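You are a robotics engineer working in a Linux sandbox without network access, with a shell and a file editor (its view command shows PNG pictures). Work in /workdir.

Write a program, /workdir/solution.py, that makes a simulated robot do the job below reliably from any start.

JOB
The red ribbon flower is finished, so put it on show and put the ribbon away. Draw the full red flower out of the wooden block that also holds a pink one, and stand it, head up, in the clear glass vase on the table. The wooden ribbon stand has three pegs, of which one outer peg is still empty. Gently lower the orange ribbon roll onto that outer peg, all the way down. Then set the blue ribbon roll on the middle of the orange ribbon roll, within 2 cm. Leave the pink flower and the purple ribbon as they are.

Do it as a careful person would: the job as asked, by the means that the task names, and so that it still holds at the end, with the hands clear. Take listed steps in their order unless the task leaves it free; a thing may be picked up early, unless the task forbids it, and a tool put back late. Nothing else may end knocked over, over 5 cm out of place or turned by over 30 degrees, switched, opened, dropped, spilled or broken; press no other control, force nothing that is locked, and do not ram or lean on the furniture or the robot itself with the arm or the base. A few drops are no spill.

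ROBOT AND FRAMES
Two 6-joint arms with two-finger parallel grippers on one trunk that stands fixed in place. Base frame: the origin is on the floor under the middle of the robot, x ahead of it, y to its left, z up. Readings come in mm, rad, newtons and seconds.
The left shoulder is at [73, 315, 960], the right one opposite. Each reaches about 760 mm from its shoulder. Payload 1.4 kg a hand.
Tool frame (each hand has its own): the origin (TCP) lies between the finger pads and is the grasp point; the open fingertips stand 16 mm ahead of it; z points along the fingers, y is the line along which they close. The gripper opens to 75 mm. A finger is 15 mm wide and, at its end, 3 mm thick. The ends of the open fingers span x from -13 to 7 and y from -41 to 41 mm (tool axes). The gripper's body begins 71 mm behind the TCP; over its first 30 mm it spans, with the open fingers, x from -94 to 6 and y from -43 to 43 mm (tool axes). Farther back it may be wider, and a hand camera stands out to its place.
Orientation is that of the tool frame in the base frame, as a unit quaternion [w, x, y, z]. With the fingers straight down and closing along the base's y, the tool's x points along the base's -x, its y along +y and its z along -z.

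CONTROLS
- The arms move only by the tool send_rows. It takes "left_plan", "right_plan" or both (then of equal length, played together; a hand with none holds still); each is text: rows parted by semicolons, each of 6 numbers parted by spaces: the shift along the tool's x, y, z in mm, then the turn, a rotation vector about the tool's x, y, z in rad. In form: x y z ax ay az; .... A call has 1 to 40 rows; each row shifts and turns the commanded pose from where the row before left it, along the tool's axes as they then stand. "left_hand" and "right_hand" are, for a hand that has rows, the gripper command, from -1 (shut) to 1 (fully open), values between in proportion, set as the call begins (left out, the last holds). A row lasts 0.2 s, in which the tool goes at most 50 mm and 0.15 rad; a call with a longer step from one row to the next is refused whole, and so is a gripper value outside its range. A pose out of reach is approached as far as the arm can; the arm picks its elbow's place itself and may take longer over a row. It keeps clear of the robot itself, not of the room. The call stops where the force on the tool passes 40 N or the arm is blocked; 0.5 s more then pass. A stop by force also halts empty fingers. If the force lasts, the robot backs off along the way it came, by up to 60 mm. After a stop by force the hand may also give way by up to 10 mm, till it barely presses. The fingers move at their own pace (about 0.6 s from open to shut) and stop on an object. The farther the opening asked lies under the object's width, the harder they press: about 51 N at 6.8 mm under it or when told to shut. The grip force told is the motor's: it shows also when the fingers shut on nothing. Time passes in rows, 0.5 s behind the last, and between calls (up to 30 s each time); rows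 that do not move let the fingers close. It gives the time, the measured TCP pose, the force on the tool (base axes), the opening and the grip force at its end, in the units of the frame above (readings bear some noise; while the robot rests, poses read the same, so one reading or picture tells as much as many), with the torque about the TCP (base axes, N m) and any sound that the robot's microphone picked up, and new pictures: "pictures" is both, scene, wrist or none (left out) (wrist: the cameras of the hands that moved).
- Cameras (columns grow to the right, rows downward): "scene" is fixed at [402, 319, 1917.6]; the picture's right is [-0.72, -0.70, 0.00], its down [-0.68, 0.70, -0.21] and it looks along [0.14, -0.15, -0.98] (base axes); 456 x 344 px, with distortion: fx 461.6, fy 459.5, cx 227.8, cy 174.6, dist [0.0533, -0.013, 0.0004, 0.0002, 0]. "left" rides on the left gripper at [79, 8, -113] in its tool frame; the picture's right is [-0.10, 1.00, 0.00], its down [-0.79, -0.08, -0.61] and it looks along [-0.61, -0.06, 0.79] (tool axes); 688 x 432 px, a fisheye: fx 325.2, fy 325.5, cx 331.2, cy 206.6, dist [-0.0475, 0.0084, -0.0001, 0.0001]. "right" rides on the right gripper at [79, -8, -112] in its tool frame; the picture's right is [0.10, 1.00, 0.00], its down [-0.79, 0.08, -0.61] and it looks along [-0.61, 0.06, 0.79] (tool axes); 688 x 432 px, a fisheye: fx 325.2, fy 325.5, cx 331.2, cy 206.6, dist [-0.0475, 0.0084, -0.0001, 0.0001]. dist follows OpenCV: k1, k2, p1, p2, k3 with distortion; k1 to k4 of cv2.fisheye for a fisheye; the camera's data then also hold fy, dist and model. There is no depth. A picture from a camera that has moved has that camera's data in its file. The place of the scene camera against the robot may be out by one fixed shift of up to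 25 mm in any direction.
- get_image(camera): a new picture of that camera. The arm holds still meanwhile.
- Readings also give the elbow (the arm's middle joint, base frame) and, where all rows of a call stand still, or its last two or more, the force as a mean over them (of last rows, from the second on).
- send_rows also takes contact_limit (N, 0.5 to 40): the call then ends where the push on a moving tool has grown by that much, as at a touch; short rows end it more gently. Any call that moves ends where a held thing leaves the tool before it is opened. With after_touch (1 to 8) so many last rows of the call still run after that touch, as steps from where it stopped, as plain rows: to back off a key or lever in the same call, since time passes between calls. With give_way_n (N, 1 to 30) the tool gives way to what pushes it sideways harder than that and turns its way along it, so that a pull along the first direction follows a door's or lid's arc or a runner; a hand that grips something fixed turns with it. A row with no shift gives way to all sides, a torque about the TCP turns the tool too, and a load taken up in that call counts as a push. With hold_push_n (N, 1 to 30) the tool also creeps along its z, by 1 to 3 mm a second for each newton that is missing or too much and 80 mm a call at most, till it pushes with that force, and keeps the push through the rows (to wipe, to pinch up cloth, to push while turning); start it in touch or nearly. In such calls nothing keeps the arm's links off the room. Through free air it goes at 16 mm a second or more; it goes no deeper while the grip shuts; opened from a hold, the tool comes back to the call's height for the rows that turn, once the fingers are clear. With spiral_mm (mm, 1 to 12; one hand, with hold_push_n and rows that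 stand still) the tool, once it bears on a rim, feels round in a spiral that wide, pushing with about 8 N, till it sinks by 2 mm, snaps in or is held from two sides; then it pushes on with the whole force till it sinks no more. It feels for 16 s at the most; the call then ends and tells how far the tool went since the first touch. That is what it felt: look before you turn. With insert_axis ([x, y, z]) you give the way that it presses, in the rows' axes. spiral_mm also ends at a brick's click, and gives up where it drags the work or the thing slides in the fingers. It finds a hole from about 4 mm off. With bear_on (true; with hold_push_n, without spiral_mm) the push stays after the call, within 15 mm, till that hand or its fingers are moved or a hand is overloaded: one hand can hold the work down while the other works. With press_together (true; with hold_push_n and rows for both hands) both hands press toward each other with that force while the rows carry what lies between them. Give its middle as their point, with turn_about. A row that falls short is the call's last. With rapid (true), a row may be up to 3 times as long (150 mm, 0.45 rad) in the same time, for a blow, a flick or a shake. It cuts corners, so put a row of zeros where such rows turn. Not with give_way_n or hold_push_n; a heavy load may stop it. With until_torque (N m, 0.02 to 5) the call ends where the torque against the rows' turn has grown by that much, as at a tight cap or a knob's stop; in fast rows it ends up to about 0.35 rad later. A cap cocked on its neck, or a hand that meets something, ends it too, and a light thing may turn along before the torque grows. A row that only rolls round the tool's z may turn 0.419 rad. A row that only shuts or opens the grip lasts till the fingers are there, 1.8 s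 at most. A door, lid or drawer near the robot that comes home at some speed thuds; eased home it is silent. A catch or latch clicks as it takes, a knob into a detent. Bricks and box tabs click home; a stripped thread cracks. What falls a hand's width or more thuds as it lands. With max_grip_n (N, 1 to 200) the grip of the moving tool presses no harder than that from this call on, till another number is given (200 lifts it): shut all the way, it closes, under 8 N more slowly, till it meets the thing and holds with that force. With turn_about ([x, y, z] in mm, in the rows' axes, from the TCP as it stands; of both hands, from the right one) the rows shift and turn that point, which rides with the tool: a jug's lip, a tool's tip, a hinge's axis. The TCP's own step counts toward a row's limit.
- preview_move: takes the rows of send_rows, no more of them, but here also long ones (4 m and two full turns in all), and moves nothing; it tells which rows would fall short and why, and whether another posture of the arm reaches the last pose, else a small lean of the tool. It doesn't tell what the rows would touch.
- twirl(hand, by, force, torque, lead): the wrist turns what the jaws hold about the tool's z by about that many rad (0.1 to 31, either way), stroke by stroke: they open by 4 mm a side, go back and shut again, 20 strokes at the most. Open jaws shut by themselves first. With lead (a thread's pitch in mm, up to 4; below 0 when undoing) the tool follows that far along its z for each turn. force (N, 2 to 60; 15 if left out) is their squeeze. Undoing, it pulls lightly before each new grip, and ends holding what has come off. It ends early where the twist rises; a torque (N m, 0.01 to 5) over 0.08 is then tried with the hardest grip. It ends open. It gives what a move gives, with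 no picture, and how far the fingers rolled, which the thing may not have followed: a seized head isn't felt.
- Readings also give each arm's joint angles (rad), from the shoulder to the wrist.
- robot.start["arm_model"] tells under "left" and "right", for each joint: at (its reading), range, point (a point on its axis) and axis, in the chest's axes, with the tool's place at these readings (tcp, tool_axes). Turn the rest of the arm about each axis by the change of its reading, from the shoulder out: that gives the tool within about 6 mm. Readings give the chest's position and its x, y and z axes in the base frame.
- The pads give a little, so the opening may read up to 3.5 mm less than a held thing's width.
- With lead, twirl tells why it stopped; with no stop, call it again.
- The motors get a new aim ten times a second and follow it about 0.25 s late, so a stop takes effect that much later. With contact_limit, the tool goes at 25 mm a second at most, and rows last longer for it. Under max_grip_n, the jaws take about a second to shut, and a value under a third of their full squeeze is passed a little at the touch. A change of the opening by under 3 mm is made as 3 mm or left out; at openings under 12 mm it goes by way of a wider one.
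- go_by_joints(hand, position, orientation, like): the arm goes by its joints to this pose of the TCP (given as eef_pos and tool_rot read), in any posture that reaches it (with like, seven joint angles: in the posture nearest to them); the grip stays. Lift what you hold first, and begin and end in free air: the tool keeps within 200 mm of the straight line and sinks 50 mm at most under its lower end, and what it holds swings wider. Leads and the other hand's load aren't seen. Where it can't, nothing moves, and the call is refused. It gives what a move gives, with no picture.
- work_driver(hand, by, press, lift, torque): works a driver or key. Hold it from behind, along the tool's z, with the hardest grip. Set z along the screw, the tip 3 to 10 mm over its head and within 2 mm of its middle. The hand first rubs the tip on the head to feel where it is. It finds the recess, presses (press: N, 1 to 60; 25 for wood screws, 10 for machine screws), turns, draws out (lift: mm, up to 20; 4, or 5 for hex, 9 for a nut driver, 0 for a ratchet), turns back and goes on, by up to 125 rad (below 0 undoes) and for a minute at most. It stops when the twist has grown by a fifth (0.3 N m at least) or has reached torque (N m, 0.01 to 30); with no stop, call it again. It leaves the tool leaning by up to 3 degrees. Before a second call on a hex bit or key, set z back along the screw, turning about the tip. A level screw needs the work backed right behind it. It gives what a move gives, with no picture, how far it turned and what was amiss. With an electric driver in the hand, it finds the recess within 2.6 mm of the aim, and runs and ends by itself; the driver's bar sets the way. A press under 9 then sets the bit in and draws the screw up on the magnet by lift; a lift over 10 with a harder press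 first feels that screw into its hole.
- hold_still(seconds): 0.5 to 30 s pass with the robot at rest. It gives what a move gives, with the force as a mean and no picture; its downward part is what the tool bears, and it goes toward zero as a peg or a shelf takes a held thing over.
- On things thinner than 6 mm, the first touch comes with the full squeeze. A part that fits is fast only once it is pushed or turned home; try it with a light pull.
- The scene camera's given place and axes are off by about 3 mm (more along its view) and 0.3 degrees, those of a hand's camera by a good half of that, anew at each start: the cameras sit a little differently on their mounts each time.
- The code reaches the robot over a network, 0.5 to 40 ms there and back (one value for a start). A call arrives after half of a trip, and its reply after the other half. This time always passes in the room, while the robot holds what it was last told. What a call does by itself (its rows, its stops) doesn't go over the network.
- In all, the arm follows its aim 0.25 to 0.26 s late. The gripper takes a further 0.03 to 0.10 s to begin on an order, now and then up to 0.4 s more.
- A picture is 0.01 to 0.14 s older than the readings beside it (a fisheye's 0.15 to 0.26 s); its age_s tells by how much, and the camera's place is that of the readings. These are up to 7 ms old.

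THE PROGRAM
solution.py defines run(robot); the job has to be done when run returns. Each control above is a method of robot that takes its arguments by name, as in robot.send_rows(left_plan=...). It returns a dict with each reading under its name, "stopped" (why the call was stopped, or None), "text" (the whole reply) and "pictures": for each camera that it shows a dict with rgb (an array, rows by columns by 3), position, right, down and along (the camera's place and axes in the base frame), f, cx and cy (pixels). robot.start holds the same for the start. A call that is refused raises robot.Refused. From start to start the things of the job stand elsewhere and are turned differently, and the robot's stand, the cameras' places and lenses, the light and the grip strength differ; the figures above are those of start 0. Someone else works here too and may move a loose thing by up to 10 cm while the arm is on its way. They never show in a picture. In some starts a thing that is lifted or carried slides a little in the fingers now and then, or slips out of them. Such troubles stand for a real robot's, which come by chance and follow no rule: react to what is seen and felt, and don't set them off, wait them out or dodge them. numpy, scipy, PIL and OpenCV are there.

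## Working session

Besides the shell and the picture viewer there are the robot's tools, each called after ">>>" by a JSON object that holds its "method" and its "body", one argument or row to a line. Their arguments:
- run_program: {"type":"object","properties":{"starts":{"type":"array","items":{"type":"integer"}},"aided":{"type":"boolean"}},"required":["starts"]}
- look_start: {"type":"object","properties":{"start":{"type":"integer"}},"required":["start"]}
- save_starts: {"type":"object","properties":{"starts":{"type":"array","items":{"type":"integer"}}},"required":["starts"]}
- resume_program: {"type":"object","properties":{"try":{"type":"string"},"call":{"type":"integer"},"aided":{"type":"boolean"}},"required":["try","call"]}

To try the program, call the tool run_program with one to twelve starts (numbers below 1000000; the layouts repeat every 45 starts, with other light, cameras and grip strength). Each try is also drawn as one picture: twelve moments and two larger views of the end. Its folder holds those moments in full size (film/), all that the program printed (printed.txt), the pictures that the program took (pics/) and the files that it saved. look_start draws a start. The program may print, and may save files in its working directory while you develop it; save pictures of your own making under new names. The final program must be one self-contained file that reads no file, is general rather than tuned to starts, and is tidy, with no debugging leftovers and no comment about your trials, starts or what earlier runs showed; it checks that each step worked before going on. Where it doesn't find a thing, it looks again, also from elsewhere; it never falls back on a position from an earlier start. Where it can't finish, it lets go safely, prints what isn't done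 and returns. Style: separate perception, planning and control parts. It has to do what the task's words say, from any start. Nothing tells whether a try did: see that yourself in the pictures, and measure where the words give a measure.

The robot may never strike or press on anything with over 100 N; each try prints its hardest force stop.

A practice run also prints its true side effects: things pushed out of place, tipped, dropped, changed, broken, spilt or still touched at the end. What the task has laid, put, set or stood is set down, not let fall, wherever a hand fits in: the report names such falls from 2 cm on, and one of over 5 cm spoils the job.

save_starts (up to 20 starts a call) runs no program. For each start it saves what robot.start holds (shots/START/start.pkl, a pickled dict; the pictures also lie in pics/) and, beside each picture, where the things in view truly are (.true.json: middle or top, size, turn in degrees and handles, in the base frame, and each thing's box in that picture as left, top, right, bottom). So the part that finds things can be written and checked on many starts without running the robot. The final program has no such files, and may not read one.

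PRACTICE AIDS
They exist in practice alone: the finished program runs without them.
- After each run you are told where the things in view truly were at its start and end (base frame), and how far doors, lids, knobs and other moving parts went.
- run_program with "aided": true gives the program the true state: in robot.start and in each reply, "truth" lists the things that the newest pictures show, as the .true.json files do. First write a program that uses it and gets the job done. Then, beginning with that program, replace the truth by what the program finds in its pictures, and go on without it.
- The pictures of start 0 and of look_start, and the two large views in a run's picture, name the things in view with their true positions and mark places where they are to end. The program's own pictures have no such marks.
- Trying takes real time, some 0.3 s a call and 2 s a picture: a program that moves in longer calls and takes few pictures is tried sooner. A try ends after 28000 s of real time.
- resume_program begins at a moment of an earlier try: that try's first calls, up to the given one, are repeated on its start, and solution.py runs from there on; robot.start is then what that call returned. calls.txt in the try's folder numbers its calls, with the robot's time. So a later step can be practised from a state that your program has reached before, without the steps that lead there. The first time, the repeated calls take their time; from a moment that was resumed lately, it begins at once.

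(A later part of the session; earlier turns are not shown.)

```bash
cd /workdir && wc -l src/*.py && cat src/00_head.py src/10_view.py src/12_search.py
```

```text
   90 src/00_head.py
  100 src/10_view.py
  135 src/12_search.py
  213 src/14_outline.py
  224 src/20_plan.py
  116 src/22_tasks.py
  123 src/30_control.py
  420 src/40_job.py
 1421 total
"""Stand the red flower in the vase, then thread the orange and the blue roll on the free outer peg.

Lengths are in mm and poses in the robot's base frame.  Four parts follow:
perception (pictures to poses), planning (poses to paths that keep clear),
control (paths to rows) and the job, which checks each step before the next.
"""
from collections import namedtuple
from functools import cached_property
from itertools import product

import cv2
import numpy as np
from scipy.ndimage import map_coordinates
from scipy.optimize import least_squares
from scipy.spatial.transform import Rotation

# The sizes of the things of the job.
TABLE_Z = 760.0
STAND_HALF = np.array([129.6, 42.2])
STAND_HEIGHT = 16.2
BEVEL = 3.0
PEG_PITCH = 85.0
PEG_RADIUS = 3.75
PEG_TOP = 94.7
BLOCK_HALF = np.array([110.0, 40.0])
BLOCK_HEIGHT = 50.0
HOLE_PITCH = 75.0
ROLL_HEIGHT = 25.0
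HOLE_RADIUS = 5.8
VASE_RADIUS = 36.2
VASE_HEIGHT = 130.0
FOOT_HEIGHT = 11.0
STEM_LENGTH = 168.0
HEAD_RADIUS = 45.0
HEAD_HEIGHT = 50.0

# A roll's radius and height; the arc in degrees that its loose end covers, and how far that stands off at last;
# its core's outline as a Fourier series; and the mix of R, G and B in which its ribbon is darkest.
Roll = namedtuple("Roll", "radius height end_arc end_gap core mix")
ROLLS = {
    "orange": Roll(26.55, 24.5, 140, 8.5, [(21.5, 0), (1.07, -1.2), (0.69, 2.8), (0.37, -0.4), (0.19, 2.4), (0.15, -1.6)],
                   (-0.3, 1, 0)),
    "blue": Roll(28.3, 24.2, 70, 3.5, [(20.5, 0), (0.21, 1.7)], (1, 0, -0.3)),
}

UP = np.array([0.0, 0.0, 1.0])

Pose = namedtuple("Pose", "at axes")


class Trouble(Exception):
    """A step cannot be finished."""


def unit(vector):
    return vector / np.linalg.norm(vector, axis=-1, keepdims=True)


def turn(vector):
    """The rotation matrix of a rotation vector."""
    return Rotation.from_rotvec(vector).as_matrix()


def turn_vector(matrix):
    return Rotation.from_matrix(matrix).as_rotvec()


def relative(pose, frame):
    """The pose as it lies in this frame."""
    return Pose((pose.at - frame.at) @ frame.axes, frame.axes.T @ pose.axes)


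def carried(pose, frame):
    """The pose that is given in this frame."""
    return Pose(frame.at + frame.axes @ pose.at, frame.axes @ pose.axes)


def heading(angle):
    """Level unit vectors at these angles from the x axis."""
    return np.stack([np.cos(angle), np.sin(angle), np.zeros_like(angle)], -1)


def at_height(point, z):
    return np.array([point[0], point[1], z], float)


def level_distance(a, b):
    return float(np.hypot(a[0] - b[0], a[1] - b[1]))


# ----------------------------------------------------------------------------
# Perception: cameras and colours
# ----------------------------------------------------------------------------

# Hue and its half width in degrees, then the saturations at which a colour sets in and is full.
COLOURS = {
    "red": (2, 22, 0.35, 0.65),
    "orange": (3, 24, 0.20, 0.45),
    "blue": (215, 25, 0.20, 0.45),
    "purple": (280, 32, 0.20, 0.45),
    "pink": (335, 20, 0.15, 0.30),
    "wood": (33, 18, 0.14, 0.28),
}


def ramp(value, low, high):
    return np.clip((value - low) / (high - low), 0, 1)


class View:
    """A picture, white-balanced, with its camera."""

    def __init__(self, picture):
        left, _, right = np.linalg.svd(np.column_stack([picture[k] for k in ("right", "down", "along")]))
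        self.axes = left @ right
        self.origin = np.array(picture["position"], float)
        self.focal = np.array([picture["f"], picture.get("fy", picture["f"])])
        self.centre = np.array([picture["cx"], picture["cy"]])
        self.dist = np.array(picture["dist"], float)
        self.fisheye = picture["model"] == "fisheye"
        self.rgb = self._balanced(picture["rgb"].astype(np.float32))
        self._images = {}

    @staticmethod
    def _balanced(rgb):
        pixels = rgb[::3, ::3].reshape(-1, 3)
        bright = pixels[pixels.mean(1) > np.percentile(pixels.mean(1), 55)]
        grey = np.median(bright, 0)
        for _ in range(2):
            ratio = bright / grey
            plain = np.ptp(ratio, axis=1) < 0.12 * ratio.max(1)
            if plain.any():
                grey = np.median(bright[plain], 0)
        return (rgb / np.maximum(grey, 1) * 0.7).astype(np.float32)

    @cached_property
    def hsv(self):
        return cv2.cvtColor(cv2.GaussianBlur(self.rgb, (0, 0), 0.6), cv2.COLOR_RGB2HSV)

    @cached_property
    def grey(self):
        return self.rgb.mean(2)

    def mixed(self, mix):
        """The weighted sum of the red, green and blue channels."""
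        if mix not in self._images:
            self._images[mix] = self.rgb @ np.float32(mix)
        return self._images[mix]

    def colour(self, name):
        """How much each pixel has this colour, from 0 to 1."""
        if name not in self._images:
            hue, saturation, value = self.hsv.transpose(2, 0, 1)
            if name == "white":
                share = ramp(saturation, 0.45, 0.2) * ramp(value, 0.2, 0.35)
            else:
                middle, width, faint, full = COLOURS[name]
                off = np.abs((hue - middle + 180) % 360 - 180)
                share = ramp(off, width, 0.6 * width) * ramp(saturation, faint, full) * ramp(value, 0.06, 0.14)
            self._images[name] = share.astype(np.float32)
        return self._images[name]

    def project(self, points):
        local = (points - self.origin) @ self.axes
        across = np.maximum(np.hypot(local[..., 0], local[..., 1]), 1e-9)
        if self.fisheye:
            angle = np.arctan2(across, local[..., 2])
            radius = angle * np.polyval(np.r_[self.dist[::-1], 1], angle ** 2)
        else:
            slope = np.minimum(across / np.maximum(local[..., 2], 1e-6), 1.5)
            radius = slope * np.polyval([self.dist[1], self.dist[0], 1], slope ** 2)
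        return local[..., :2] * (radius / across)[..., None] * self.focal + self.centre

    def inside(self, pixels, margin=2):
        rows, columns = self.rgb.shape[:2]
        good = np.all((pixels >= margin) & (pixels <= np.array([columns, rows]) - 1 - margin), -1)
        if self.fisheye:
            good &= np.linalg.norm((pixels - self.centre) / self.focal, axis=-1) < 1.03
        return good

    def sample(self, image, points, outside=0.0):
        """The values of an image where these points in space appear."""
        pixels = self.project(points)
        return np.where(self.inside(pixels), read_pixels(image, pixels), outside)


def read_pixels(image, pixels):
    return map_coordinates(image, [pixels[..., 1], pixels[..., 0]], order=1, mode="nearest")


# ----------------------------------------------------------------------------
# Perception: finding things on level planes
# ----------------------------------------------------------------------------

WORKSPACE = (np.array([560.0, 40.0]), np.array([340.0, 620.0]))
CELL = 2.0


class Plane:
    """A level patch at some height, onto which a view's images are laid."""

    def __init__(self, view, height, near=None, span=None):
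        middle, half = WORKSPACE if near is None else (near[:2], (span, span))
        x, y = (np.arange(m - h, m + h, CELL) for m, h in zip(middle, half))
        self.points = np.stack([*np.meshgrid(x, y, indexing="ij"), np.full((len(x), len(y)), TABLE_Z + height)], -1)
        self.pixels = view.project(self.points)
        self.seen = view.inside(self.pixels).astype(np.float32)

    def lay(self, image):
        return read_pixels(image, self.pixels) * self.seen

    def within(self, point, distance):
        return np.hypot(*(self.points[..., :2] - point[:2]).transpose(2, 0, 1)) < distance

    def best(self, score):
        """The point of the highest score, on the table, and that score."""
        cell = np.unravel_index(np.argmax(score), score.shape)
        return at_height(self.points[cell], TABLE_Z), float(score[cell])


def stencil_grid(reach):
    steps = np.arange(-int(reach / CELL) - 1, int(reach / CELL) + 2) * CELL
    return np.meshgrid(steps, steps, indexing="ij")


def mean_under(image, stencil):
    return cv2.filter2D(image, -1, (stencil / stencil.sum()).astype(np.float32), borderType=cv2.BORDER_CONSTANT)


def ring_mean(image, inner, outer):
    radius = np.hypot(*stencil_grid(outer))
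    return mean_under(image, (radius >= inner) & (radius <= outer))


def find_roll(view, name, height=ROLL_HEIGHT, near=None, span=None):
    """Where a ring of this colour lies round a white core, or None."""
    plane = Plane(view, height, near, span)
    colour, white = plane.lay(view.colour(name)), plane.lay(view.colour("white"))
    ring = np.minimum(ring_mean(colour, 21, 28), 0.6) / 0.6
    core = ring_mean(white, 8, 17) * (1 - ring_mean(colour, 0, 17))
    grey = plane.lay(view.grey)
    hole = ramp(1 - ring_mean(grey, 0, 4) / np.maximum(ring_mean(grey, 9, 16), 0.1), 0.03, 0.3)
    at, score = plane.best(ring * core ** 2 * hole * (1 - ring_mean(colour, 40, 48)))
    return at if score > 0.25 else None


def find_head(view, name, near=None, span=None):
    """The place on the table under a flower's head of this colour, or None."""
    plane = Plane(view, FOOT_HEIGHT + STEM_LENGTH + HEAD_HEIGHT / 2, near, span)
    colour = plane.lay(view.colour(name))
    at, score = plane.best(ring_mean(colour, 8, 38) - 0.5 * ring_mean(colour, 50, 62))
    return at if score > 0.3 else None


def find_board(view, image, half, height, near, span):
    """The pose of the rectangle, with its middle within span of near, that the image fills best, or None."""
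    plane = Plane(view, height, near, span + half[0] + 30)
    filled = plane.lay(image)
    layers = np.dstack([filled, plane.seen - filled, plane.within(near, span)]).astype(np.float32)
    middle = (np.array(filled.shape[::-1]) - 1) / 2
    inner, outer = (tuple(np.int32(size[::-1] / CELL) * 2 + 1) for size in (half, half + 18))
    found = []
    for degrees in range(0, 180, 3):
        spin = cv2.getRotationMatrix2D(tuple(middle), degrees, 1)
        spun = cv2.warpAffine(layers, spin, filled.shape[::-1], flags=cv2.INTER_LINEAR | cv2.WARP_INVERSE_MAP)
        under, round_it = (cv2.boxFilter(spun, -1, size, normalize=False) for size in (inner, outer))
        border = (round_it - under)[..., 0] / (np.prod(outer) - np.prod(inner))
        score = (under[..., 0] - 0.3 * under[..., 1]) / np.prod(inner) - 0.5 * border - (spun[..., 2] < 0.5)
        _, best, _, cell = cv2.minMaxLoc(score)
        found.append((best, degrees, spin @ [*cell, 1]))
    score, degrees, cell = max(found, key=lambda each: each[0])
    if score < 0.25:
        return None
    return Pose(at_height(plane.points[0, 0, :2] + cell[::-1] * CELL, TABLE_Z), turn(UP * np.radians(degrees)))


def find_vase(view, near=None, span=None):
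    """Where the thin dark ring of the vase's rim shows, or None."""
    plane = Plane(view, VASE_HEIGHT, near, span)
    if not plane.seen[1:].any():
        return None
    cell_pixels = np.median(np.linalg.norm(np.diff(plane.pixels, axis=0), axis=-1)[plane.seen[1:] > 0])
    grey = plane.lay(cv2.GaussianBlur(view.grey, (0, 0), max(0.5 * cell_pixels, 0.3)))
    plain = plane.lay(view.colour("white"))

    def shifted(image, offset):
        move = np.float32([[1, 0, -offset[1] / CELL], [0, 1, -offset[0] / CELL]])
        return cv2.warpAffine(image, move, image.shape[::-1])

    score, ways = 0, heading(np.linspace(0, 2 * np.pi, 32, endpoint=False))
    for way in ways:
        beside = np.minimum(shifted(grey, way * (VASE_RADIUS - 5)), shifted(grey, way * (VASE_RADIUS + 5)))
        darker = 1 - shifted(grey, way * VASE_RADIUS) / np.maximum(beside, 0.1)
        score = score + ramp(darker, 0, 0.15) * shifted(plain, way * (VASE_RADIUS - 6))
    at, score = plane.best(score / len(ways))
    return at if score > 0.45 else None


def find_stand(view, purple):
    """The stand under the purple roll; its x axis points from the free outer peg to that roll."""
    roll = view.project(purple + UP * (STAND_HEIGHT + ROLL_HEIGHT / 2))
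    rim = view.project(purple + UP * (STAND_HEIGHT + ROLL_HEIGHT / 2) + view.axes[:, 0] * 32)
    wood = cv2.circle(view.colour("wood").copy(), np.int32(roll), int(np.linalg.norm(rim - roll)), 1, -1)
    stand = find_board(view, wood, STAND_HALF, STAND_HEIGHT / 2, purple, PEG_PITCH + 20)
    if stand is not None and stand.axes[:, 0] @ (purple - stand.at) < 0:
        stand = Pose(stand.at, turn(UP * np.pi) @ stand.axes)
    return stand


def survey(view):
    """All things of the job as the scene camera shows them; those not seen are left out."""
    found = {name: find_roll(view, name) for name in ("orange", "blue")}
    found["vase"], found["pink"] = find_vase(view), find_head(view, "pink")
    found["purple"] = find_roll(view, "purple", STAND_HEIGHT + ROLL_HEIGHT)
    if found["purple"] is not None:
        found["stand"] = find_stand(view, found["purple"])
    if found["pink"] is not None:
        heads = cv2.dilate(np.maximum(view.colour("pink"), view.colour("red")), np.ones((3, 3)))
        wood = np.maximum(view.colour("wood"), 0.3 * heads)
        found["block"] = block = find_board(view, wood, BLOCK_HALF, BLOCK_HEIGHT / 2, found["pink"], BLOCK_HALF[0])
        if block is not None:
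            found["red"] = find_head(view, "red", 2 * block.at - found["pink"], 130)
    return {name: place for name, place in found.items() if place is not None}
```

```bash
cd /workdir && cat src/14_outline.py
```

```text
# ----------------------------------------------------------------------------
# Perception: fitting outlines in the hand's pictures
# ----------------------------------------------------------------------------

# Points of an edge in a thing's own frame, with the edge's direction and the way from its dark
# side to its light side; the mix of R, G and B that shows it, the dark side's colour, and how far
# in mm the real edge may stray from this ideal one.
Edge = namedtuple("Edge", "points along outward mix colour stray")
Fit = namedtuple("Fit", "at axes support")
GREY, WOOD_ON_GREY, DARK_WOOD = (0.3, 0.4, 0.3), (-0.9, 0, 1), (-0.3, 0, 1)


def straight_edge(start, end, outward, count, *looks):
    points = start + np.linspace(0.05, 0.95, count)[:, None] * (end - start)
    return Edge(points, np.tile(unit(end - start), (count, 1)), np.tile(outward, (count, 1)), *looks)


def round_edge(middle, radius, angles, outward, *looks):
    ways = heading(angles)
    return Edge(middle + ways * np.reshape(radius, (-1, 1)), np.cross(UP, ways), ways * outward, *looks)


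def cylinder_edges(eye, foot, radius, height, counts, *looks):
    """The outline of an upright cylinder as seen from the eye: both sides, the top and the bottom."""
    towards = np.arctan2(*(eye - foot)[1::-1])
    graze = np.arccos(min(radius / max(level_distance(eye, foot), 1e-6), 1))
    edges = [straight_edge(foot + way * radius, foot + way * radius + UP * height, way, counts[0], *looks)
             for way in heading(towards + np.array([-graze, graze]))]
    spread = (np.arange(counts[1]) + 0.5) / counts[1] * 1.8 - 0.9
    for z, far_side in ((height, eye[2] > foot[2] + height), (0, eye[2] < foot[2])):
        angles = towards + (np.pi + spread * (np.pi - graze) if far_side else spread * graze)
        arc = round_edge(foot + UP * z, radius, angles, 1, *looks)
        edges.append(arc._replace(outward=arc.outward + UP * (1 if z else -1)))
    return edges


def box_edges(eye, half, height, *looks):
    """The four rounded edges that outline a box which is seen from above."""
    edges = []
    for axis in (0, 1):
        for side in (-1, 1):
            way, along = np.eye(3)[axis] * side, np.eye(3)[1 - axis] * half[1 - axis]
            facing = eye @ way > half[axis]
            middle = way * (half[axis] - BEVEL) + UP * (BEVEL if facing else height - BEVEL)
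            outward = unit(np.cross(along, middle - eye))
            outward *= np.sign(outward @ (way + UP * (-1 if facing else 1)))
            middle = middle + BEVEL * outward
            edges.append(straight_edge(middle - along, middle + along, outward, int(half[1 - axis] / 2), *looks))
    return edges


def block_outline(eye):
    edges = box_edges(eye, BLOCK_HALF, BLOCK_HEIGHT, WOOD_ON_GREY, "wood", 0.2)
    corners = np.array([[x, y, 0] for x in (-1, 1) for y in (-1, 1)]) * np.r_[BLOCK_HALF - BEVEL, 0]
    left = unit(np.cross(UP, -eye))
    for way in (left, -left):
        corner = max(corners, key=lambda each: unit((each - eye) * [1, 1, 0]) @ way) + BEVEL * way
        edges.append(straight_edge(corner, corner + UP * BLOCK_HEIGHT, way, 15, WOOD_ON_GREY, "wood", 0.2))
    return edges


def rim_outline(eye):
    """The vase's frame lies in the middle of its rim."""
    angles = np.linspace(0, 2 * np.pi, 60, endpoint=False)
    return [round_edge(np.zeros(3), VASE_RADIUS + way, angles, way, GREY, None, 0.3) for way in (-1, 1)]


def stand_outline(eye, rolls_on_peg=0):
    edges = box_edges(eye, STAND_HALF, STAND_HEIGHT, WOOD_ON_GREY, "wood", 0.15)
    for place, rolls in ((-1, rolls_on_peg), (0, 0), (1, 1)):
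        foot = np.array([place * PEG_PITCH, 0, STAND_HEIGHT + rolls * ROLL_HEIGHT])
        *sides, top, bottom = cylinder_edges(eye, foot, PEG_RADIUS, PEG_TOP - foot[2], (22, 3),
                                             DARK_WOOD, "wood", 0.1)
        edges += sides + [top._replace(mix=WOOD_ON_GREY)] + ([] if rolls else [bottom])
    return edges


def roll_outline(eye, name):
    """The roll's frame lies in the middle of its underside."""
    roll = ROLLS[name]
    edges = []
    for edge in cylinder_edges(eye, np.zeros(3), roll.radius, roll.height, (12, 30), roll.mix, name, 0.15):
        ways = unit(edge.points * [1, 1, 0])
        angles = np.degrees(np.arctan2(ways[:, 1], ways[:, 0]))
        bulge = np.interp(angles, (0, roll.end_arc), (0.7, roll.end_gap), left=0, right=0)
        edges.append(edge._replace(points=edge.points + ways * bulge[:, None], stray=edge.stray + 0.4 * bulge))
    top = UP * roll.height
    if (eye - top)[2] > 0.06 * np.linalg.norm(eye - top):
        angles = np.linspace(0, 2 * np.pi, 48, endpoint=False)
        radius = sum(size * np.cos(k * angles + phase) for k, (size, phase) in enumerate(roll.core))
        core = round_edge(top, radius, angles, -1, roll.mix, None, 0.15)
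        edges.append(core._replace(along=unit(np.roll(core.points, -1, 0) - np.roll(core.points, 1, 0))))
        edges.append(round_edge(top, HOLE_RADIUS, angles[::2], 1, GREY, None, 0.15))
    return edges


def trace_edge(view, pose, edge, reach):
    """For each point of the edge: where it is found in the picture, the normal there, and whether it is."""
    points = pose.at + edge.points @ pose.axes.T
    pixels = view.project(points)
    along = unit(view.project(points + 0.2 * edge.along @ pose.axes.T) - pixels + 1e-9)
    normal = along[:, ::-1] * [1, -1]
    outward = view.project(points + 0.2 * edge.outward @ pose.axes.T) - pixels
    normal *= np.sign((normal * outward).sum(1))[:, None]
    steps = np.arange(-reach - 2, reach + 2.01, 0.25 if reach < 4 else 0.5)
    line = pixels[:, None] + steps[:, None] * normal[:, None]
    values = sum(read_pixels(view.mixed(edge.mix), line + k * along[:, None]) for k in (-1, 0, 1)) / 3
    gap = int(round(1 / (steps[1] - steps[0])))
    rise = slope = values[:, 3 * gap:-gap] - values[:, gap:-3 * gap]
    offsets = steps[2 * gap:-2 * gap]
    if edge.colour:
        colour = read_pixels(view.colour(edge.colour), line)
        rise = rise * colour[:, :-4 * gap] * (1 - 0.5 * colour[:, 4 * gap:])
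    best = np.argmax(rise * np.exp(-0.5 * (offsets / reach) ** 2), 1)
    close = np.abs(offsets - offsets[best][:, None]) < 2
    weights = np.maximum(slope - 0.6 * np.where(close, slope, 0).max(1)[:, None], 0) * close
    shift = weights @ offsets / np.maximum(weights.sum(1), 1e-9)
    visible = view.inside(pixels, 4)
    found = visible & (rise[np.arange(len(best)), best] > 0.02) & (np.abs(shift) < reach - 0.3)
    return pixels + normal * shift[:, None], normal, found, visible


def fit_outline(view, guess, outline, reaches, slack):
    """Move a thing from its guessed pose till its outline lies on the picture's edges.

    slack tells how far the guess may be out: in mm, in lean and in its turn about the upright.
    """
    pose, state = Pose(guess.at, guess.axes), np.zeros(6)
    doubt = np.array([slack[0]] * 3 + [slack[1], slack[1], slack[2]])

    def moved(by):
        return Pose(guess.at + by[:3], turn(by[3:]) @ guess.axes)

    for reach in reaches:
        edges = outline((view.origin - pose.at) @ pose.axes)
        traces = [trace_edge(view, pose, edge, reach) for edge in edges]
        targets, normals, found, visible = (np.concatenate(part) for part in zip(*traces))
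        points = np.concatenate([edge.points for edge in edges])
        stray = np.concatenate([np.zeros(len(edge.points)) + edge.stray for edge in edges])
        stray = np.hypot(0.2, stray * view.focal[0] / np.linalg.norm(pose.at - view.origin))

        def misses(by):
            at, axes = moved(by)
            return ((view.project(at + points @ axes.T) - targets) * normals).sum(1)

        for width in (reach / 2, reach / 4, reach / 8, reach / 8):
            miss = misses(state)
            slopes = np.stack([misses(state + step) - miss for step in np.diag(doubt) * 1e-3], 1) * 1e3
            weights = found / (stray ** 2 + (miss / np.maximum(width / stray, 1)) ** 2) / 4
            normal_matrix = slopes.T @ (slopes * weights[:, None]) + np.eye(6)
            state = state - doubt * np.linalg.solve(normal_matrix, slopes.T @ (weights * miss) + state / doubt)
        pose = moved(state)
    agree = found & (np.abs(misses(state)) < np.minimum(2 * stray, 2))
    return Fit(*pose, agree.sum() / max(visible.sum(), 60))


def fit_roll(view, name, guess, turns, slack):
    """The roll's pose; which way its loose end points is tried at these turns from the guess."""
    def outline(eye):
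        return roll_outline(eye, name)

    fits = [fit_outline(view, Pose(guess.at, guess.axes @ turn(UP * by)), outline, (12, 7, 4, 3), (*slack, 0.1))
            for by in turns]
    return fit_outline(view, max(fits, key=lambda fit: fit.support), outline, (3, 2.5), (*slack, 0.1))


def fit_near(view, guess, outline, spread):
    """The pose of an upright thing that may lie so many mm from the guess."""
    shifts = [np.zeros(3), *(heading(np.arange(6) * np.pi / 3) * spread)][:7 if spread else 1]
    fits = [fit_outline(view, Pose(guess.at + shift, guess.axes), outline, (24, 16, 10, 6, 4, 2.5), (12, 0.04, 0.08))
            for shift in shifts]
    return fit_outline(view, max(fits, key=lambda fit: fit.support), outline, (4, 2.5, 2.5), (12, 0.04, 0.08))


def find_stem(view, low, high, span):
    """The two points, each moved sideways by up to span onto a thin dark line; None if there is no such line."""
    aside, offsets = unit(np.cross(high - low, low - view.origin)), np.arange(-span, span, 0.25)
    shares = np.linspace(0, 1, 50)[:, None]
    strip = (low + shares * (high - low))[:, None] + offsets[:, None] * aside
    left, middle, right = (view.sample(view.grey, strip + by * aside) for by in (-3, 0, 3))
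    seen = (left > 0) & (right > 0)
    dark = seen * ramp(1 - middle / np.maximum(np.minimum(left, right), 0.05), 0, 0.9)
    ends = np.stack(np.meshgrid(*[np.arange(len(offsets))] * 2), -1).reshape(-1, 2)
    cells = np.rint(ends[:, 0] + shares * (ends[:, 1] - ends[:, 0])).astype(int)
    score = np.take_along_axis(dark, cells, 1).sum(0) / max(seen.any(1).sum(), 15)
    if score.max() < 0.3:
        return None
    moves = offsets[ends[score > 0.95 * score.max()]].mean(0)
    return low + moves[0] * aside, high + moves[1] * aside


def find_glass(view, rim):
    """The middle of the vase's rim near this guess, from close by and below it; None if the vase is not there."""
    grey = np.log(cv2.GaussianBlur(view.grey, (0, 0), 0.9) + 0.1)
    across, down = (np.abs(cv2.Sobel(grey, -1, *order)) / 8 for order in ((1, 0), (0, 1)))
    upright, level = (cv2.blur(cv2.dilate(ramp(a - 0.5 * b, 0.003, 0.015), np.ones((3, 3))), (3, 3))
                      for a, b in ((across, down), (down, across)))
    towards = np.arctan2(*(view.origin - rim)[1::-1])
    graze = np.arccos(VASE_RADIUS / level_distance(view.origin, rim))
    lines = [(level, heading(towards + np.linspace(-0.85, 0.85, 16) * graze) * VASE_RADIUS, 4 * UP),
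             (level, -heading(towards + np.linspace(-1.2, 1.2, 16)) * VASE_RADIUS, -4 * UP)]
    lines += [(upright, way * VASE_RADIUS - np.linspace(2, 36, 10)[:, None] * UP, 4 * way)
              for way in heading(towards + np.array([-graze, graze]))]
    ahead = -heading(towards)
    shifts = np.array(list(product(np.arange(-12, 13, 3), np.arange(-18, 19, 1.5), np.arange(-15, 16, 1.5))))
    middles, scores = rim + shifts @ [ahead, np.cross(UP, ahead), UP], 0
    for lean in (-0.06, 0, 0.06):
        placed = [(image, middles[:, None] + points @ turn(ahead * lean).T, beside) for image, points, beside in lines]
        shares = [(view.sample(image, at) - 0.4 * view.sample(image, at + beside)).mean(1) for image, at, beside in placed]
        scores = np.maximum(scores, (np.mean(shares, 0) + np.min(shares, 0)) / 2)
    return middles[np.argmax(scores)] if scores.max() > 0.5 else None
```

```bash
cd /workdir && cat src/20_plan.py src/22_tasks.py
```

```text
# ----------------------------------------------------------------------------
# Planning: the arms' reach, the room round them, and paths
# ----------------------------------------------------------------------------

SHOULDERS = {"left": np.array([60.0, 300.0, 960.0]), "right": np.array([60.0, -300.0, 960.0])}
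SHOULDER_AHEAD, UPPER_ARM, FOREARM, FOREARM_BEND, WRIST_LINK = 20.0, 264.0, 252.2, 0.240, 74.0
LONGEST_SPAN, SPAN_PER_RAD = 509.0, 43.0
WRIST_IN_TOOL = np.array([-44.0, 0.0, -166.4])
JOINT_LOW = np.array([-1.9, -0.9, -1.53, -1.53, -1.53, -2.05])
JOINT_HIGH = np.array([1.9, 2.05, 1.2, 1.53, 1.53, 2.05])
FULL_OPENING = 75.0

# Balls that fill the gripper: x, y, z in the tool's frame and the radius.  A finger's y counts from its pad.
FINGER_BALLS = np.array([[-2, 2, 6, 10], [-11, 5, -20, 18], [-14, 11, -52, 20], [-45, 10, -55, 20], [-76, 10, -64, 20]], float)
HAND_BALLS = np.array([[-44, 0, -88, 50], [-44, 0, -135, 31], [-44, 0, -166, 34], [10, 0, -115, 16], [45, 0, -115, 16],
                       [79, 0, -115, 23]], float)
NO_LOAD = np.zeros((0, 4))

# The offsets tell how far the true angles of the six joints lie from those that the motors read.
Arm = namedtuple("Arm", "shoulder offsets")
# An upright prism: a rectangle with its corners rounded by radius, between two heights over the table.
Prism = namedtuple("Prism", "pose half radius low high")


def tool_axes(azimuth, tilt):
    """The tool with its fingers closing level, leaning by tilt from straight down towards the azimuth."""
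    ahead = heading(azimuth)
    z, y = np.sin(tilt) * ahead - np.cos(tilt) * UP, np.cross(UP, ahead)
    return np.stack([np.cross(y, z), y, z], -1)


def bearing(arm, point):
    return np.arctan2(*(point - arm.shoulder)[1::-1])


def peg_foot(stand, place=-1):
    return stand.at + stand.axes @ [place * PEG_PITCH, 0, STAND_HEIGHT]


def obstacles(things, without=()):
    """The prisms that the things take up."""
    def post(at, radius, low, high):
        return Prism(Pose(at, np.eye(3)), np.zeros(2), radius, low, high)

    prisms, head = [], FOOT_HEIGHT + STEM_LENGTH
    for name, place in things.items():
        if name in without:
            continue
        if name == "stand":
            prisms.append(Prism(place, STAND_HALF, 0, 0, STAND_HEIGHT))
            prisms += [post(peg_foot(place, k), PEG_RADIUS, 0, PEG_TOP) for k in (0, 1)]
            prisms += [] if "peg" in without else [post(peg_foot(place), PEG_RADIUS, 0, PEG_TOP)]
        elif name == "block":
            prisms.append(Prism(place, BLOCK_HALF, 0, 0, BLOCK_HEIGHT))
        elif name == "vase":
            prisms.append(post(place, VASE_RADIUS + 2, 0, VASE_HEIGHT))
        elif name in ("red", "pink"):
            prisms += [post(place, 5, 0, head), post(place, 0.7 * HEAD_RADIUS, head, head + HEAD_HEIGHT),
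                       post(place, HEAD_RADIUS, head + 0.4 * HEAD_HEIGHT, head + HEAD_HEIGHT)]
        else:
            prisms.append(post(place, 33, 0, ROLL_HEIGHT + (STAND_HEIGHT if name == "purple" else 0)))
    return prisms


def solve_arm(arm, poses):
    """For each pose: the joint angles, the elbow, the wrist's pitch joint, and how far the arm could still stretch."""
    wrist = poses.at + poses.axes @ WRIST_IN_TOOL - arm.shoulder
    yaw = np.arctan2(wrist[:, 1], wrist[:, 0])
    out = heading(yaw)
    x, y, z = (np.einsum("nij,nj->ni", np.stack([out, np.cross(UP, out), out * 0 + UP], 1), poses.axes[..., k])
               for k in range(3))
    pitch = np.arctan2(-z[:, 2], z[:, 0])
    ahead = np.hypot(wrist[:, 0], wrist[:, 1]) - SHOULDER_AHEAD - WRIST_LINK * np.cos(pitch)
    rise = wrist[:, 2] + WRIST_LINK * np.sin(pitch)
    span = np.hypot(ahead, rise)

    def corner(a, b, opposite):
        return np.arccos(np.clip((a * a + b * b - opposite * opposite) / (2 * a * b), -1, 1))

    shoulder = np.pi / 2 - np.arctan2(rise, ahead) - corner(UPPER_ARM, span, FOREARM)
    elbow = np.pi / 2 + FOREARM_BEND - corner(UPPER_ARM, FOREARM, span)
    angles = np.column_stack([yaw, shoulder, elbow, pitch - shoulder - elbow, np.arcsin(np.clip(z[:, 1], -1, 1)),
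                              np.arctan2(x[:, 1], y[:, 1])])

    def in_room(ahead, rise):
        return arm.shoulder + out * (SHOULDER_AHEAD + ahead)[:, None] + UP * rise[:, None]

    return (angles, in_room(UPPER_ARM * np.sin(shoulder), UPPER_ARM * np.cos(shoulder)), in_room(ahead, rise),
            LONGEST_SPAN - span - SPAN_PER_RAD * arm.offsets[2])


def tool_pose(arm, angles):
    yaw, shoulder, elbow, wrist, swing, roll = angles
    slopes = np.array([0, shoulder - np.pi / 2, shoulder + elbow - FOREARM_BEND, shoulder + elbow + wrist])
    links = np.array([SHOULDER_AHEAD, UPPER_ARM, FOREARM, WRIST_LINK])
    axes = turn(UP * yaw) @ Rotation.from_euler("YZX", [slopes[3], swing, roll]).as_matrix() @ tool_axes(0.0, np.pi / 2)
    return Pose(arm.shoulder + heading(yaw) * (links @ np.cos(slopes)) - UP * (links @ np.sin(slopes))
                - axes @ WRIST_IN_TOOL, axes)


def with_offsets(arm, pose, offsets):
    """Where the tool goes from this pose when the joints turn on by these angles."""
    angles = solve_arm(arm, Pose(pose.at[None], pose.axes[None]))[0][0]
    return carried(relative(pose, tool_pose(arm, angles)), tool_pose(arm, angles + offsets))


def room(arm, poses, prisms, opening=FULL_OPENING, load=NO_LOAD):
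    """For each pose: the least gap between the arm and the things, and the leeway that its joints have left, in mm."""
    angles, elbow, wrist, stretch = solve_arm(arm, poses)
    angles = angles - arm.offsets
    leeway = np.minimum(np.minimum(angles - JOINT_LOW, JOINT_HIGH - angles).min(1) * 200, stretch * 1.5)
    fingers = FINGER_BALLS + [0, opening / 2, 0, 0]
    balls = np.vstack([fingers, fingers * [1, -1, 1, 1], load, HAND_BALLS])
    centres = poses.at[:, None] + balls[:, :3] @ poses.axes.transpose(0, 2, 1)
    forearm = wrist[:, None] + np.linspace(0, 0.6, 5)[:, None] * (elbow - wrist)[:, None]
    centres = np.hstack([centres, (centres[:, -4:-3] + wrist[:, None]) / 2, forearm])
    radii = np.r_[balls[:, 3], [34, 35, 31, 31, 31, 31]]
    may_go_low = 22.0 * (np.arange(len(radii)) < len(balls) - len(HAND_BALLS))
    gaps = centres[..., 2] - radii - TABLE_Z + may_go_low
    trunk = np.hypot(np.maximum(centres[..., 0] - 115, 0), np.maximum(centres[..., 2] - 960, 0)) - radii
    gaps[:, :len(balls)] = np.minimum(gaps, trunk)[:, :len(balls)]
    for pose, half, radius, low, high in prisms:
        aside = np.linalg.norm(np.maximum(np.abs((centres - pose.at) @ pose.axes[:, :2]) - half, 0), axis=-1) - radius
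        above = np.abs(centres[..., 2] - TABLE_Z - (low + high) / 2) - (high - low) / 2
        outside = np.hypot(np.maximum(aside, 0), np.maximum(above, 0)) + np.minimum(np.maximum(aside, above), 0)
        gaps = np.minimum(gaps, outside - radii + may_go_low * (high <= STAND_HEIGHT))
    return gaps.min(1), leeway


def station(point, azimuth, tilt, back=0.0, up=0.0, swerve=0.0):
    """The tool's pose so far back from the point and above it; with a swerve, it comes in on a curve."""
    return Pose(point - heading(azimuth - 2 * swerve) * back + UP * up, tool_axes(azimuth + swerve, tilt))


def best_azimuth(arm, point, tilt, stations, prisms, opening=FULL_OPENING, load=NO_LOAD, dislike=None):
    """The merit and the azimuth from which the tool has most room at all these stations."""
    direct = bearing(arm, point)
    azimuths = direct + np.radians(np.arange(-111, 112, 3))
    least = np.min([room(arm, station(point, azimuths, tilt, *each), prisms, opening, load) for each in stations], (0, 1))
    merit = 30 * np.tanh(least / 30) + np.minimum(least, 0) - 2 * (azimuths - direct) ** 2
    if dislike is not None:
        merit -= dislike(azimuths)
    return merit.max(), azimuths[np.argmax(merit)]


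def spaced(poses_at, step):
    """A path, without its first pose, cut into pieces no longer than step."""
    at, axes = poses_at(np.linspace(0, 1, 9)[:, None])
    shifts = np.linalg.norm(np.diff(at, axis=0), axis=1)
    turns = np.linalg.norm(turn_vector(axes[:-1].transpose(0, 2, 1) @ axes[1:]), axis=1)
    count = int(8 * max(shifts.max() / step, turns.max() / (0.0025 * step + 0.02))) + 1
    return poses_at(np.arange(1, count + 1)[:, None] / count)


def straight(start, goal, step):
    by = turn_vector(start.axes.T @ goal.axes)
    return spaced(lambda share: Pose(start.at + (goal.at - start.at) * share, start.axes @ turn(by * share)), step)


def joined(paths):
    return Pose(*(np.concatenate(part) for part in zip(*paths)))


def to_polar(arm, pose):
    """The wrist's bearing and distance from the shoulder and its height, and the tool's axes against the arm's plane."""
    wrist = pose.at + pose.axes @ WRIST_IN_TOOL
    yaw = bearing(arm, wrist)
    return np.array([yaw, level_distance(wrist, arm.shoulder), wrist[2]]), turn(-UP * yaw) @ pose.axes


def from_polar(arm, wrist, axes):
    axes = turn(UP * wrist[..., :1]) @ axes
    at = at_height(arm.shoulder, 0) + heading(wrist[..., 0]) * wrist[..., 1:2] + UP * wrist[..., 2:]
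    return Pose(at - axes @ WRIST_IN_TOOL, axes)


def sweep(arm, start, goal, step):
    """The path on which the wrist describes an arc about the shoulder."""
    (first, first_axes), (last, last_axes) = to_polar(arm, start), to_polar(arm, goal)
    by = turn_vector(first_axes.T @ last_axes)
    return spaced(lambda share: from_polar(arm, first + (last - first) * share, first_axes @ turn(by * share)), step)


def first_safe(options):
    """The first option whose risk, which it begins with, is nil; else the one with the least."""
    best = (np.inf,)
    for option in options:
        if option[0] < best[0]:
            best = option
        if best[0] == 0:
            break
    return best


def route(arm, start, goal, prisms, step, opening=FULL_OPENING, load=NO_LOAD):
    """The lowest path from start to goal that keeps well clear of the things: up, across and down."""
    ends = Pose(np.array([start.at, goal.at]), np.array([start.axes, goal.axes]))
    end_gaps, end_leeway = room(arm, ends, prisms, opening, load)

    def risk(a, b):
        path = sweep(arm, a, b, 12)
        gaps, leeway = room(arm, path, prisms, opening, load)
        wanted = np.minimum((end_gaps - 2 + 0.25 * np.linalg.norm(path.at[:, None] - ends.at, axis=-1)).min(1), 35)
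        return max(0, (wanted - gaps - 2 * np.minimum(gaps - min(end_gaps.min(), 3), 0)).max(),
                   3 * (min(end_leeway.min() - 2, 8) - leeway.min()))

    def above(end, z):
        if z <= end.at[2]:
            return 0, end
        wrist, axes = to_polar(arm, end)
        vias = (from_polar(arm, wrist + [yaw, out, z - end.at[2] - 150 * tip], turn([0, -tip, 0]) @ axes)
                for tip, out, yaw in product((0, 0.35, 0.7), (0, -30, 30, -60, -110, -160), (0, -0.15, 0.15)))
        return first_safe((risk(end, via), via) for via in vias)

    def across(z):
        (going_up, first), (coming_down, last) = above(start, z), above(goal, z)
        return max(going_up, risk(first, last), coming_down), first, last

    least, first, last = first_safe(across(z) for z in (0, 850, 900, 950, 1000, 1050, 1100, 1150, 1200))
    if least > 45:
        raise Trouble("there is no free way for the arm")
    return joined(sweep(arm, a, b, step) for a, b in ((start, first), (first, last), (last, goal)) if a is not b)


# ----------------------------------------------------------------------------
# Planning: how to take and to bring each thing
# ----------------------------------------------------------------------------

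# The stem is taken so far above its foot and so far ahead of the TCP, where the fingers stay clear of the petals.
STEM_GRIP, STEM_AHEAD, STEM_OPENING = 123.0, 3.0, 50.0
STEM_APPROACH = 75.0
STEM_DRAW = 60.0
VASE_LEAN = np.radians(13)
VASE_AHEAD, VASE_HOVER = 7.0, STEM_GRIP + 30
ROLL_GRIP, ROLL_AHEAD = 20.5, 1.0
HOVER = 24.0
CAMERA_IN_TOOL = np.array([79.0, 0.0, -112.5])
LOOK_ABOVE_TOOL = np.radians(18)

Plan = namedtuple("Plan", "merit azimuth tilt swerve", defaults=(0.0,))


def flower_load():
    """Balls that fill the flower in the fingers, in the tool's frame."""
    head = STEM_LENGTH - STEM_GRIP + HEAD_HEIGHT / 2
    stem = [[down, 0, STEM_AHEAD, 12] for down in np.linspace(20, STEM_GRIP - 10, 5)]
    return np.array(stem + [[-head, 0, STEM_AHEAD, HEAD_RADIUS]])


def roll_load(tilt):
    """Balls that fill a roll in the fingers, in the tool's frame."""
    ring = heading(np.linspace(0, 2 * np.pi, 8, endpoint=False)) * 20 - UP * (ROLL_GRIP - ROLL_HEIGHT / 2)
    return np.column_stack([ring @ tool_axes(0.0, tilt), np.full(len(ring), 14)])


def plan_look(arm, target, distance, dips, azimuth, prisms, load=NO_LOAD):
    """A pose near this azimuth from which the camera looks down at the target, clear of the fingers."""
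    options = []
    for rank, dip in enumerate(np.radians(dips)):
        tilt = np.pi / 2 - dip - LOOK_ABOVE_TOOL
        camera = tool_axes(0.0, tilt) @ CAMERA_IN_TOOL
        back, up = distance * np.cos(dip) + camera[0], distance * np.sin(dip) - camera[2]
        merit, best = best_azimuth(arm, target, tilt, [(back, up)], prisms, load=load,
                                   dislike=lambda azimuths: 8 * (azimuths - azimuth) ** 2)
        options.append((merit - 2 * rank, station(target, best, tilt, back, up)))
    merit, pose = max(options, key=lambda option: option[0])
    if merit < -15:
        raise Trouble("the hand's camera cannot be brought into place")
    return pose


def plan_stem_grip(arm, things):
    point, prisms, plans = things["red"] + UP * (FOOT_HEIGHT + STEM_GRIP), obstacles(things, ["red"]), []
    for tilt, swerve in product(np.radians([93, 90, 87]), np.radians([0, -10, 10])):
        stations = [(STEM_APPROACH * share + STEM_AHEAD, 0, swerve * share) for share in (1, 0.5, 0)]
        merit, azimuth = best_azimuth(arm, point, tilt, stations + [(STEM_AHEAD, STEM_DRAW)], prisms, STEM_OPENING)
        plans.append(Plan(merit - 15 * abs(swerve) + 50 * (tilt - np.pi / 2), azimuth, tilt, swerve))
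    return max(plans)


def plan_vase_entry(arm, tilt, things):
    """The flower will lean away from the hand, which should be away from the pink flower too."""
    def crowding(azimuths):
        heads = things["vase"] + heading(azimuths) * 70
        return 0.5 * np.maximum(2 * HEAD_RADIUS + 20 - np.linalg.norm(heads - things["pink"], axis=1), 0)

    stations = [(-VASE_AHEAD, up) for up in (VASE_HOVER, VASE_HOVER / 2, 0)] + [(30, 10), (70, 20)]
    prisms = obstacles(things, ["red", "vase"])
    point = things["vase"] + UP * VASE_HEIGHT
    return Plan(*best_azimuth(arm, point, tilt, stations, prisms, STEM_OPENING, dislike=crowding), tilt)


def plan_flower(arms, things):
    """The side whose arm has most room both at the block and at the vase."""
    merits = {}
    for side, arm in arms.items():
        grip = plan_stem_grip(arm, things)
        merits[side] = min(grip.merit, plan_vase_entry(arm, grip.tilt - VASE_LEAN, things).merit)
    side = max(merits, key=merits.get)
    if merits[side] < -20:
        raise Trouble("neither arm reaches both the flower and the vase")
    return side


def plan_roll_grip(arm, tilt, name, things, roll=None):
    """If the roll's pose is known, the tip of its loose end should not lie under a finger."""
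    def on_loose_end(azimuths):
        if roll is None:
            return 0
        tip = roll.axes @ heading(np.radians(ROLLS[name].end_arc - 15))
        return 0.5 * ROLLS[name].end_gap * np.cross(heading(azimuths), tip)[:, 2] ** 6

    stations = [(0, 0), (0, 25), (15, 55)]
    point = things[name] + UP * ROLL_GRIP
    return Plan(*best_azimuth(arm, point, tilt, stations, obstacles(things, [name]), dislike=on_loose_end), tilt)


def plan_threading(arm, tilt, name, things):
    """The other pegs should be in the camera's sight, and not behind the roll."""
    foot, row = peg_foot(things["stand"]), things["stand"].axes[:, 0]
    point = foot + UP * (ROLL_GRIP + (ROLL_HEIGHT if name == "blue" else 0))
    top = TABLE_Z + PEG_TOP + ROLL_GRIP + HOVER - point[2]
    stations = [(0, top), (0, top / 2), (0, 0), (35, 30)]
    return Plan(*best_azimuth(arm, point, tilt, stations, obstacles(things, [name, "peg", "orange"]),
                              dislike=lambda azimuths: 12 * (heading(azimuths) @ row - 0.35) ** 2), tilt)


def plan_roll(arms, name, things):
    """The side and the tilt for a roll; the less tilt, the better the camera sees its hole."""
    merits = {}
    for (side, arm), degrees in product(arms.items(), range(32, 60, 2)):
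        tilt = np.radians(degrees)
        merit = min(plan_roll_grip(arm, tilt, name, things).merit, plan_threading(arm, tilt, name, things).merit)
        merits[side, tilt] = merit - 0.3 * (degrees - 32) - 0.8 * max(degrees - 42, 0)
    side, tilt = max(merits, key=merits.get)
    if merits[side, tilt] < -30:
        raise Trouble(f"neither arm reaches both the {name} roll and the peg")
    return side, tilt
```

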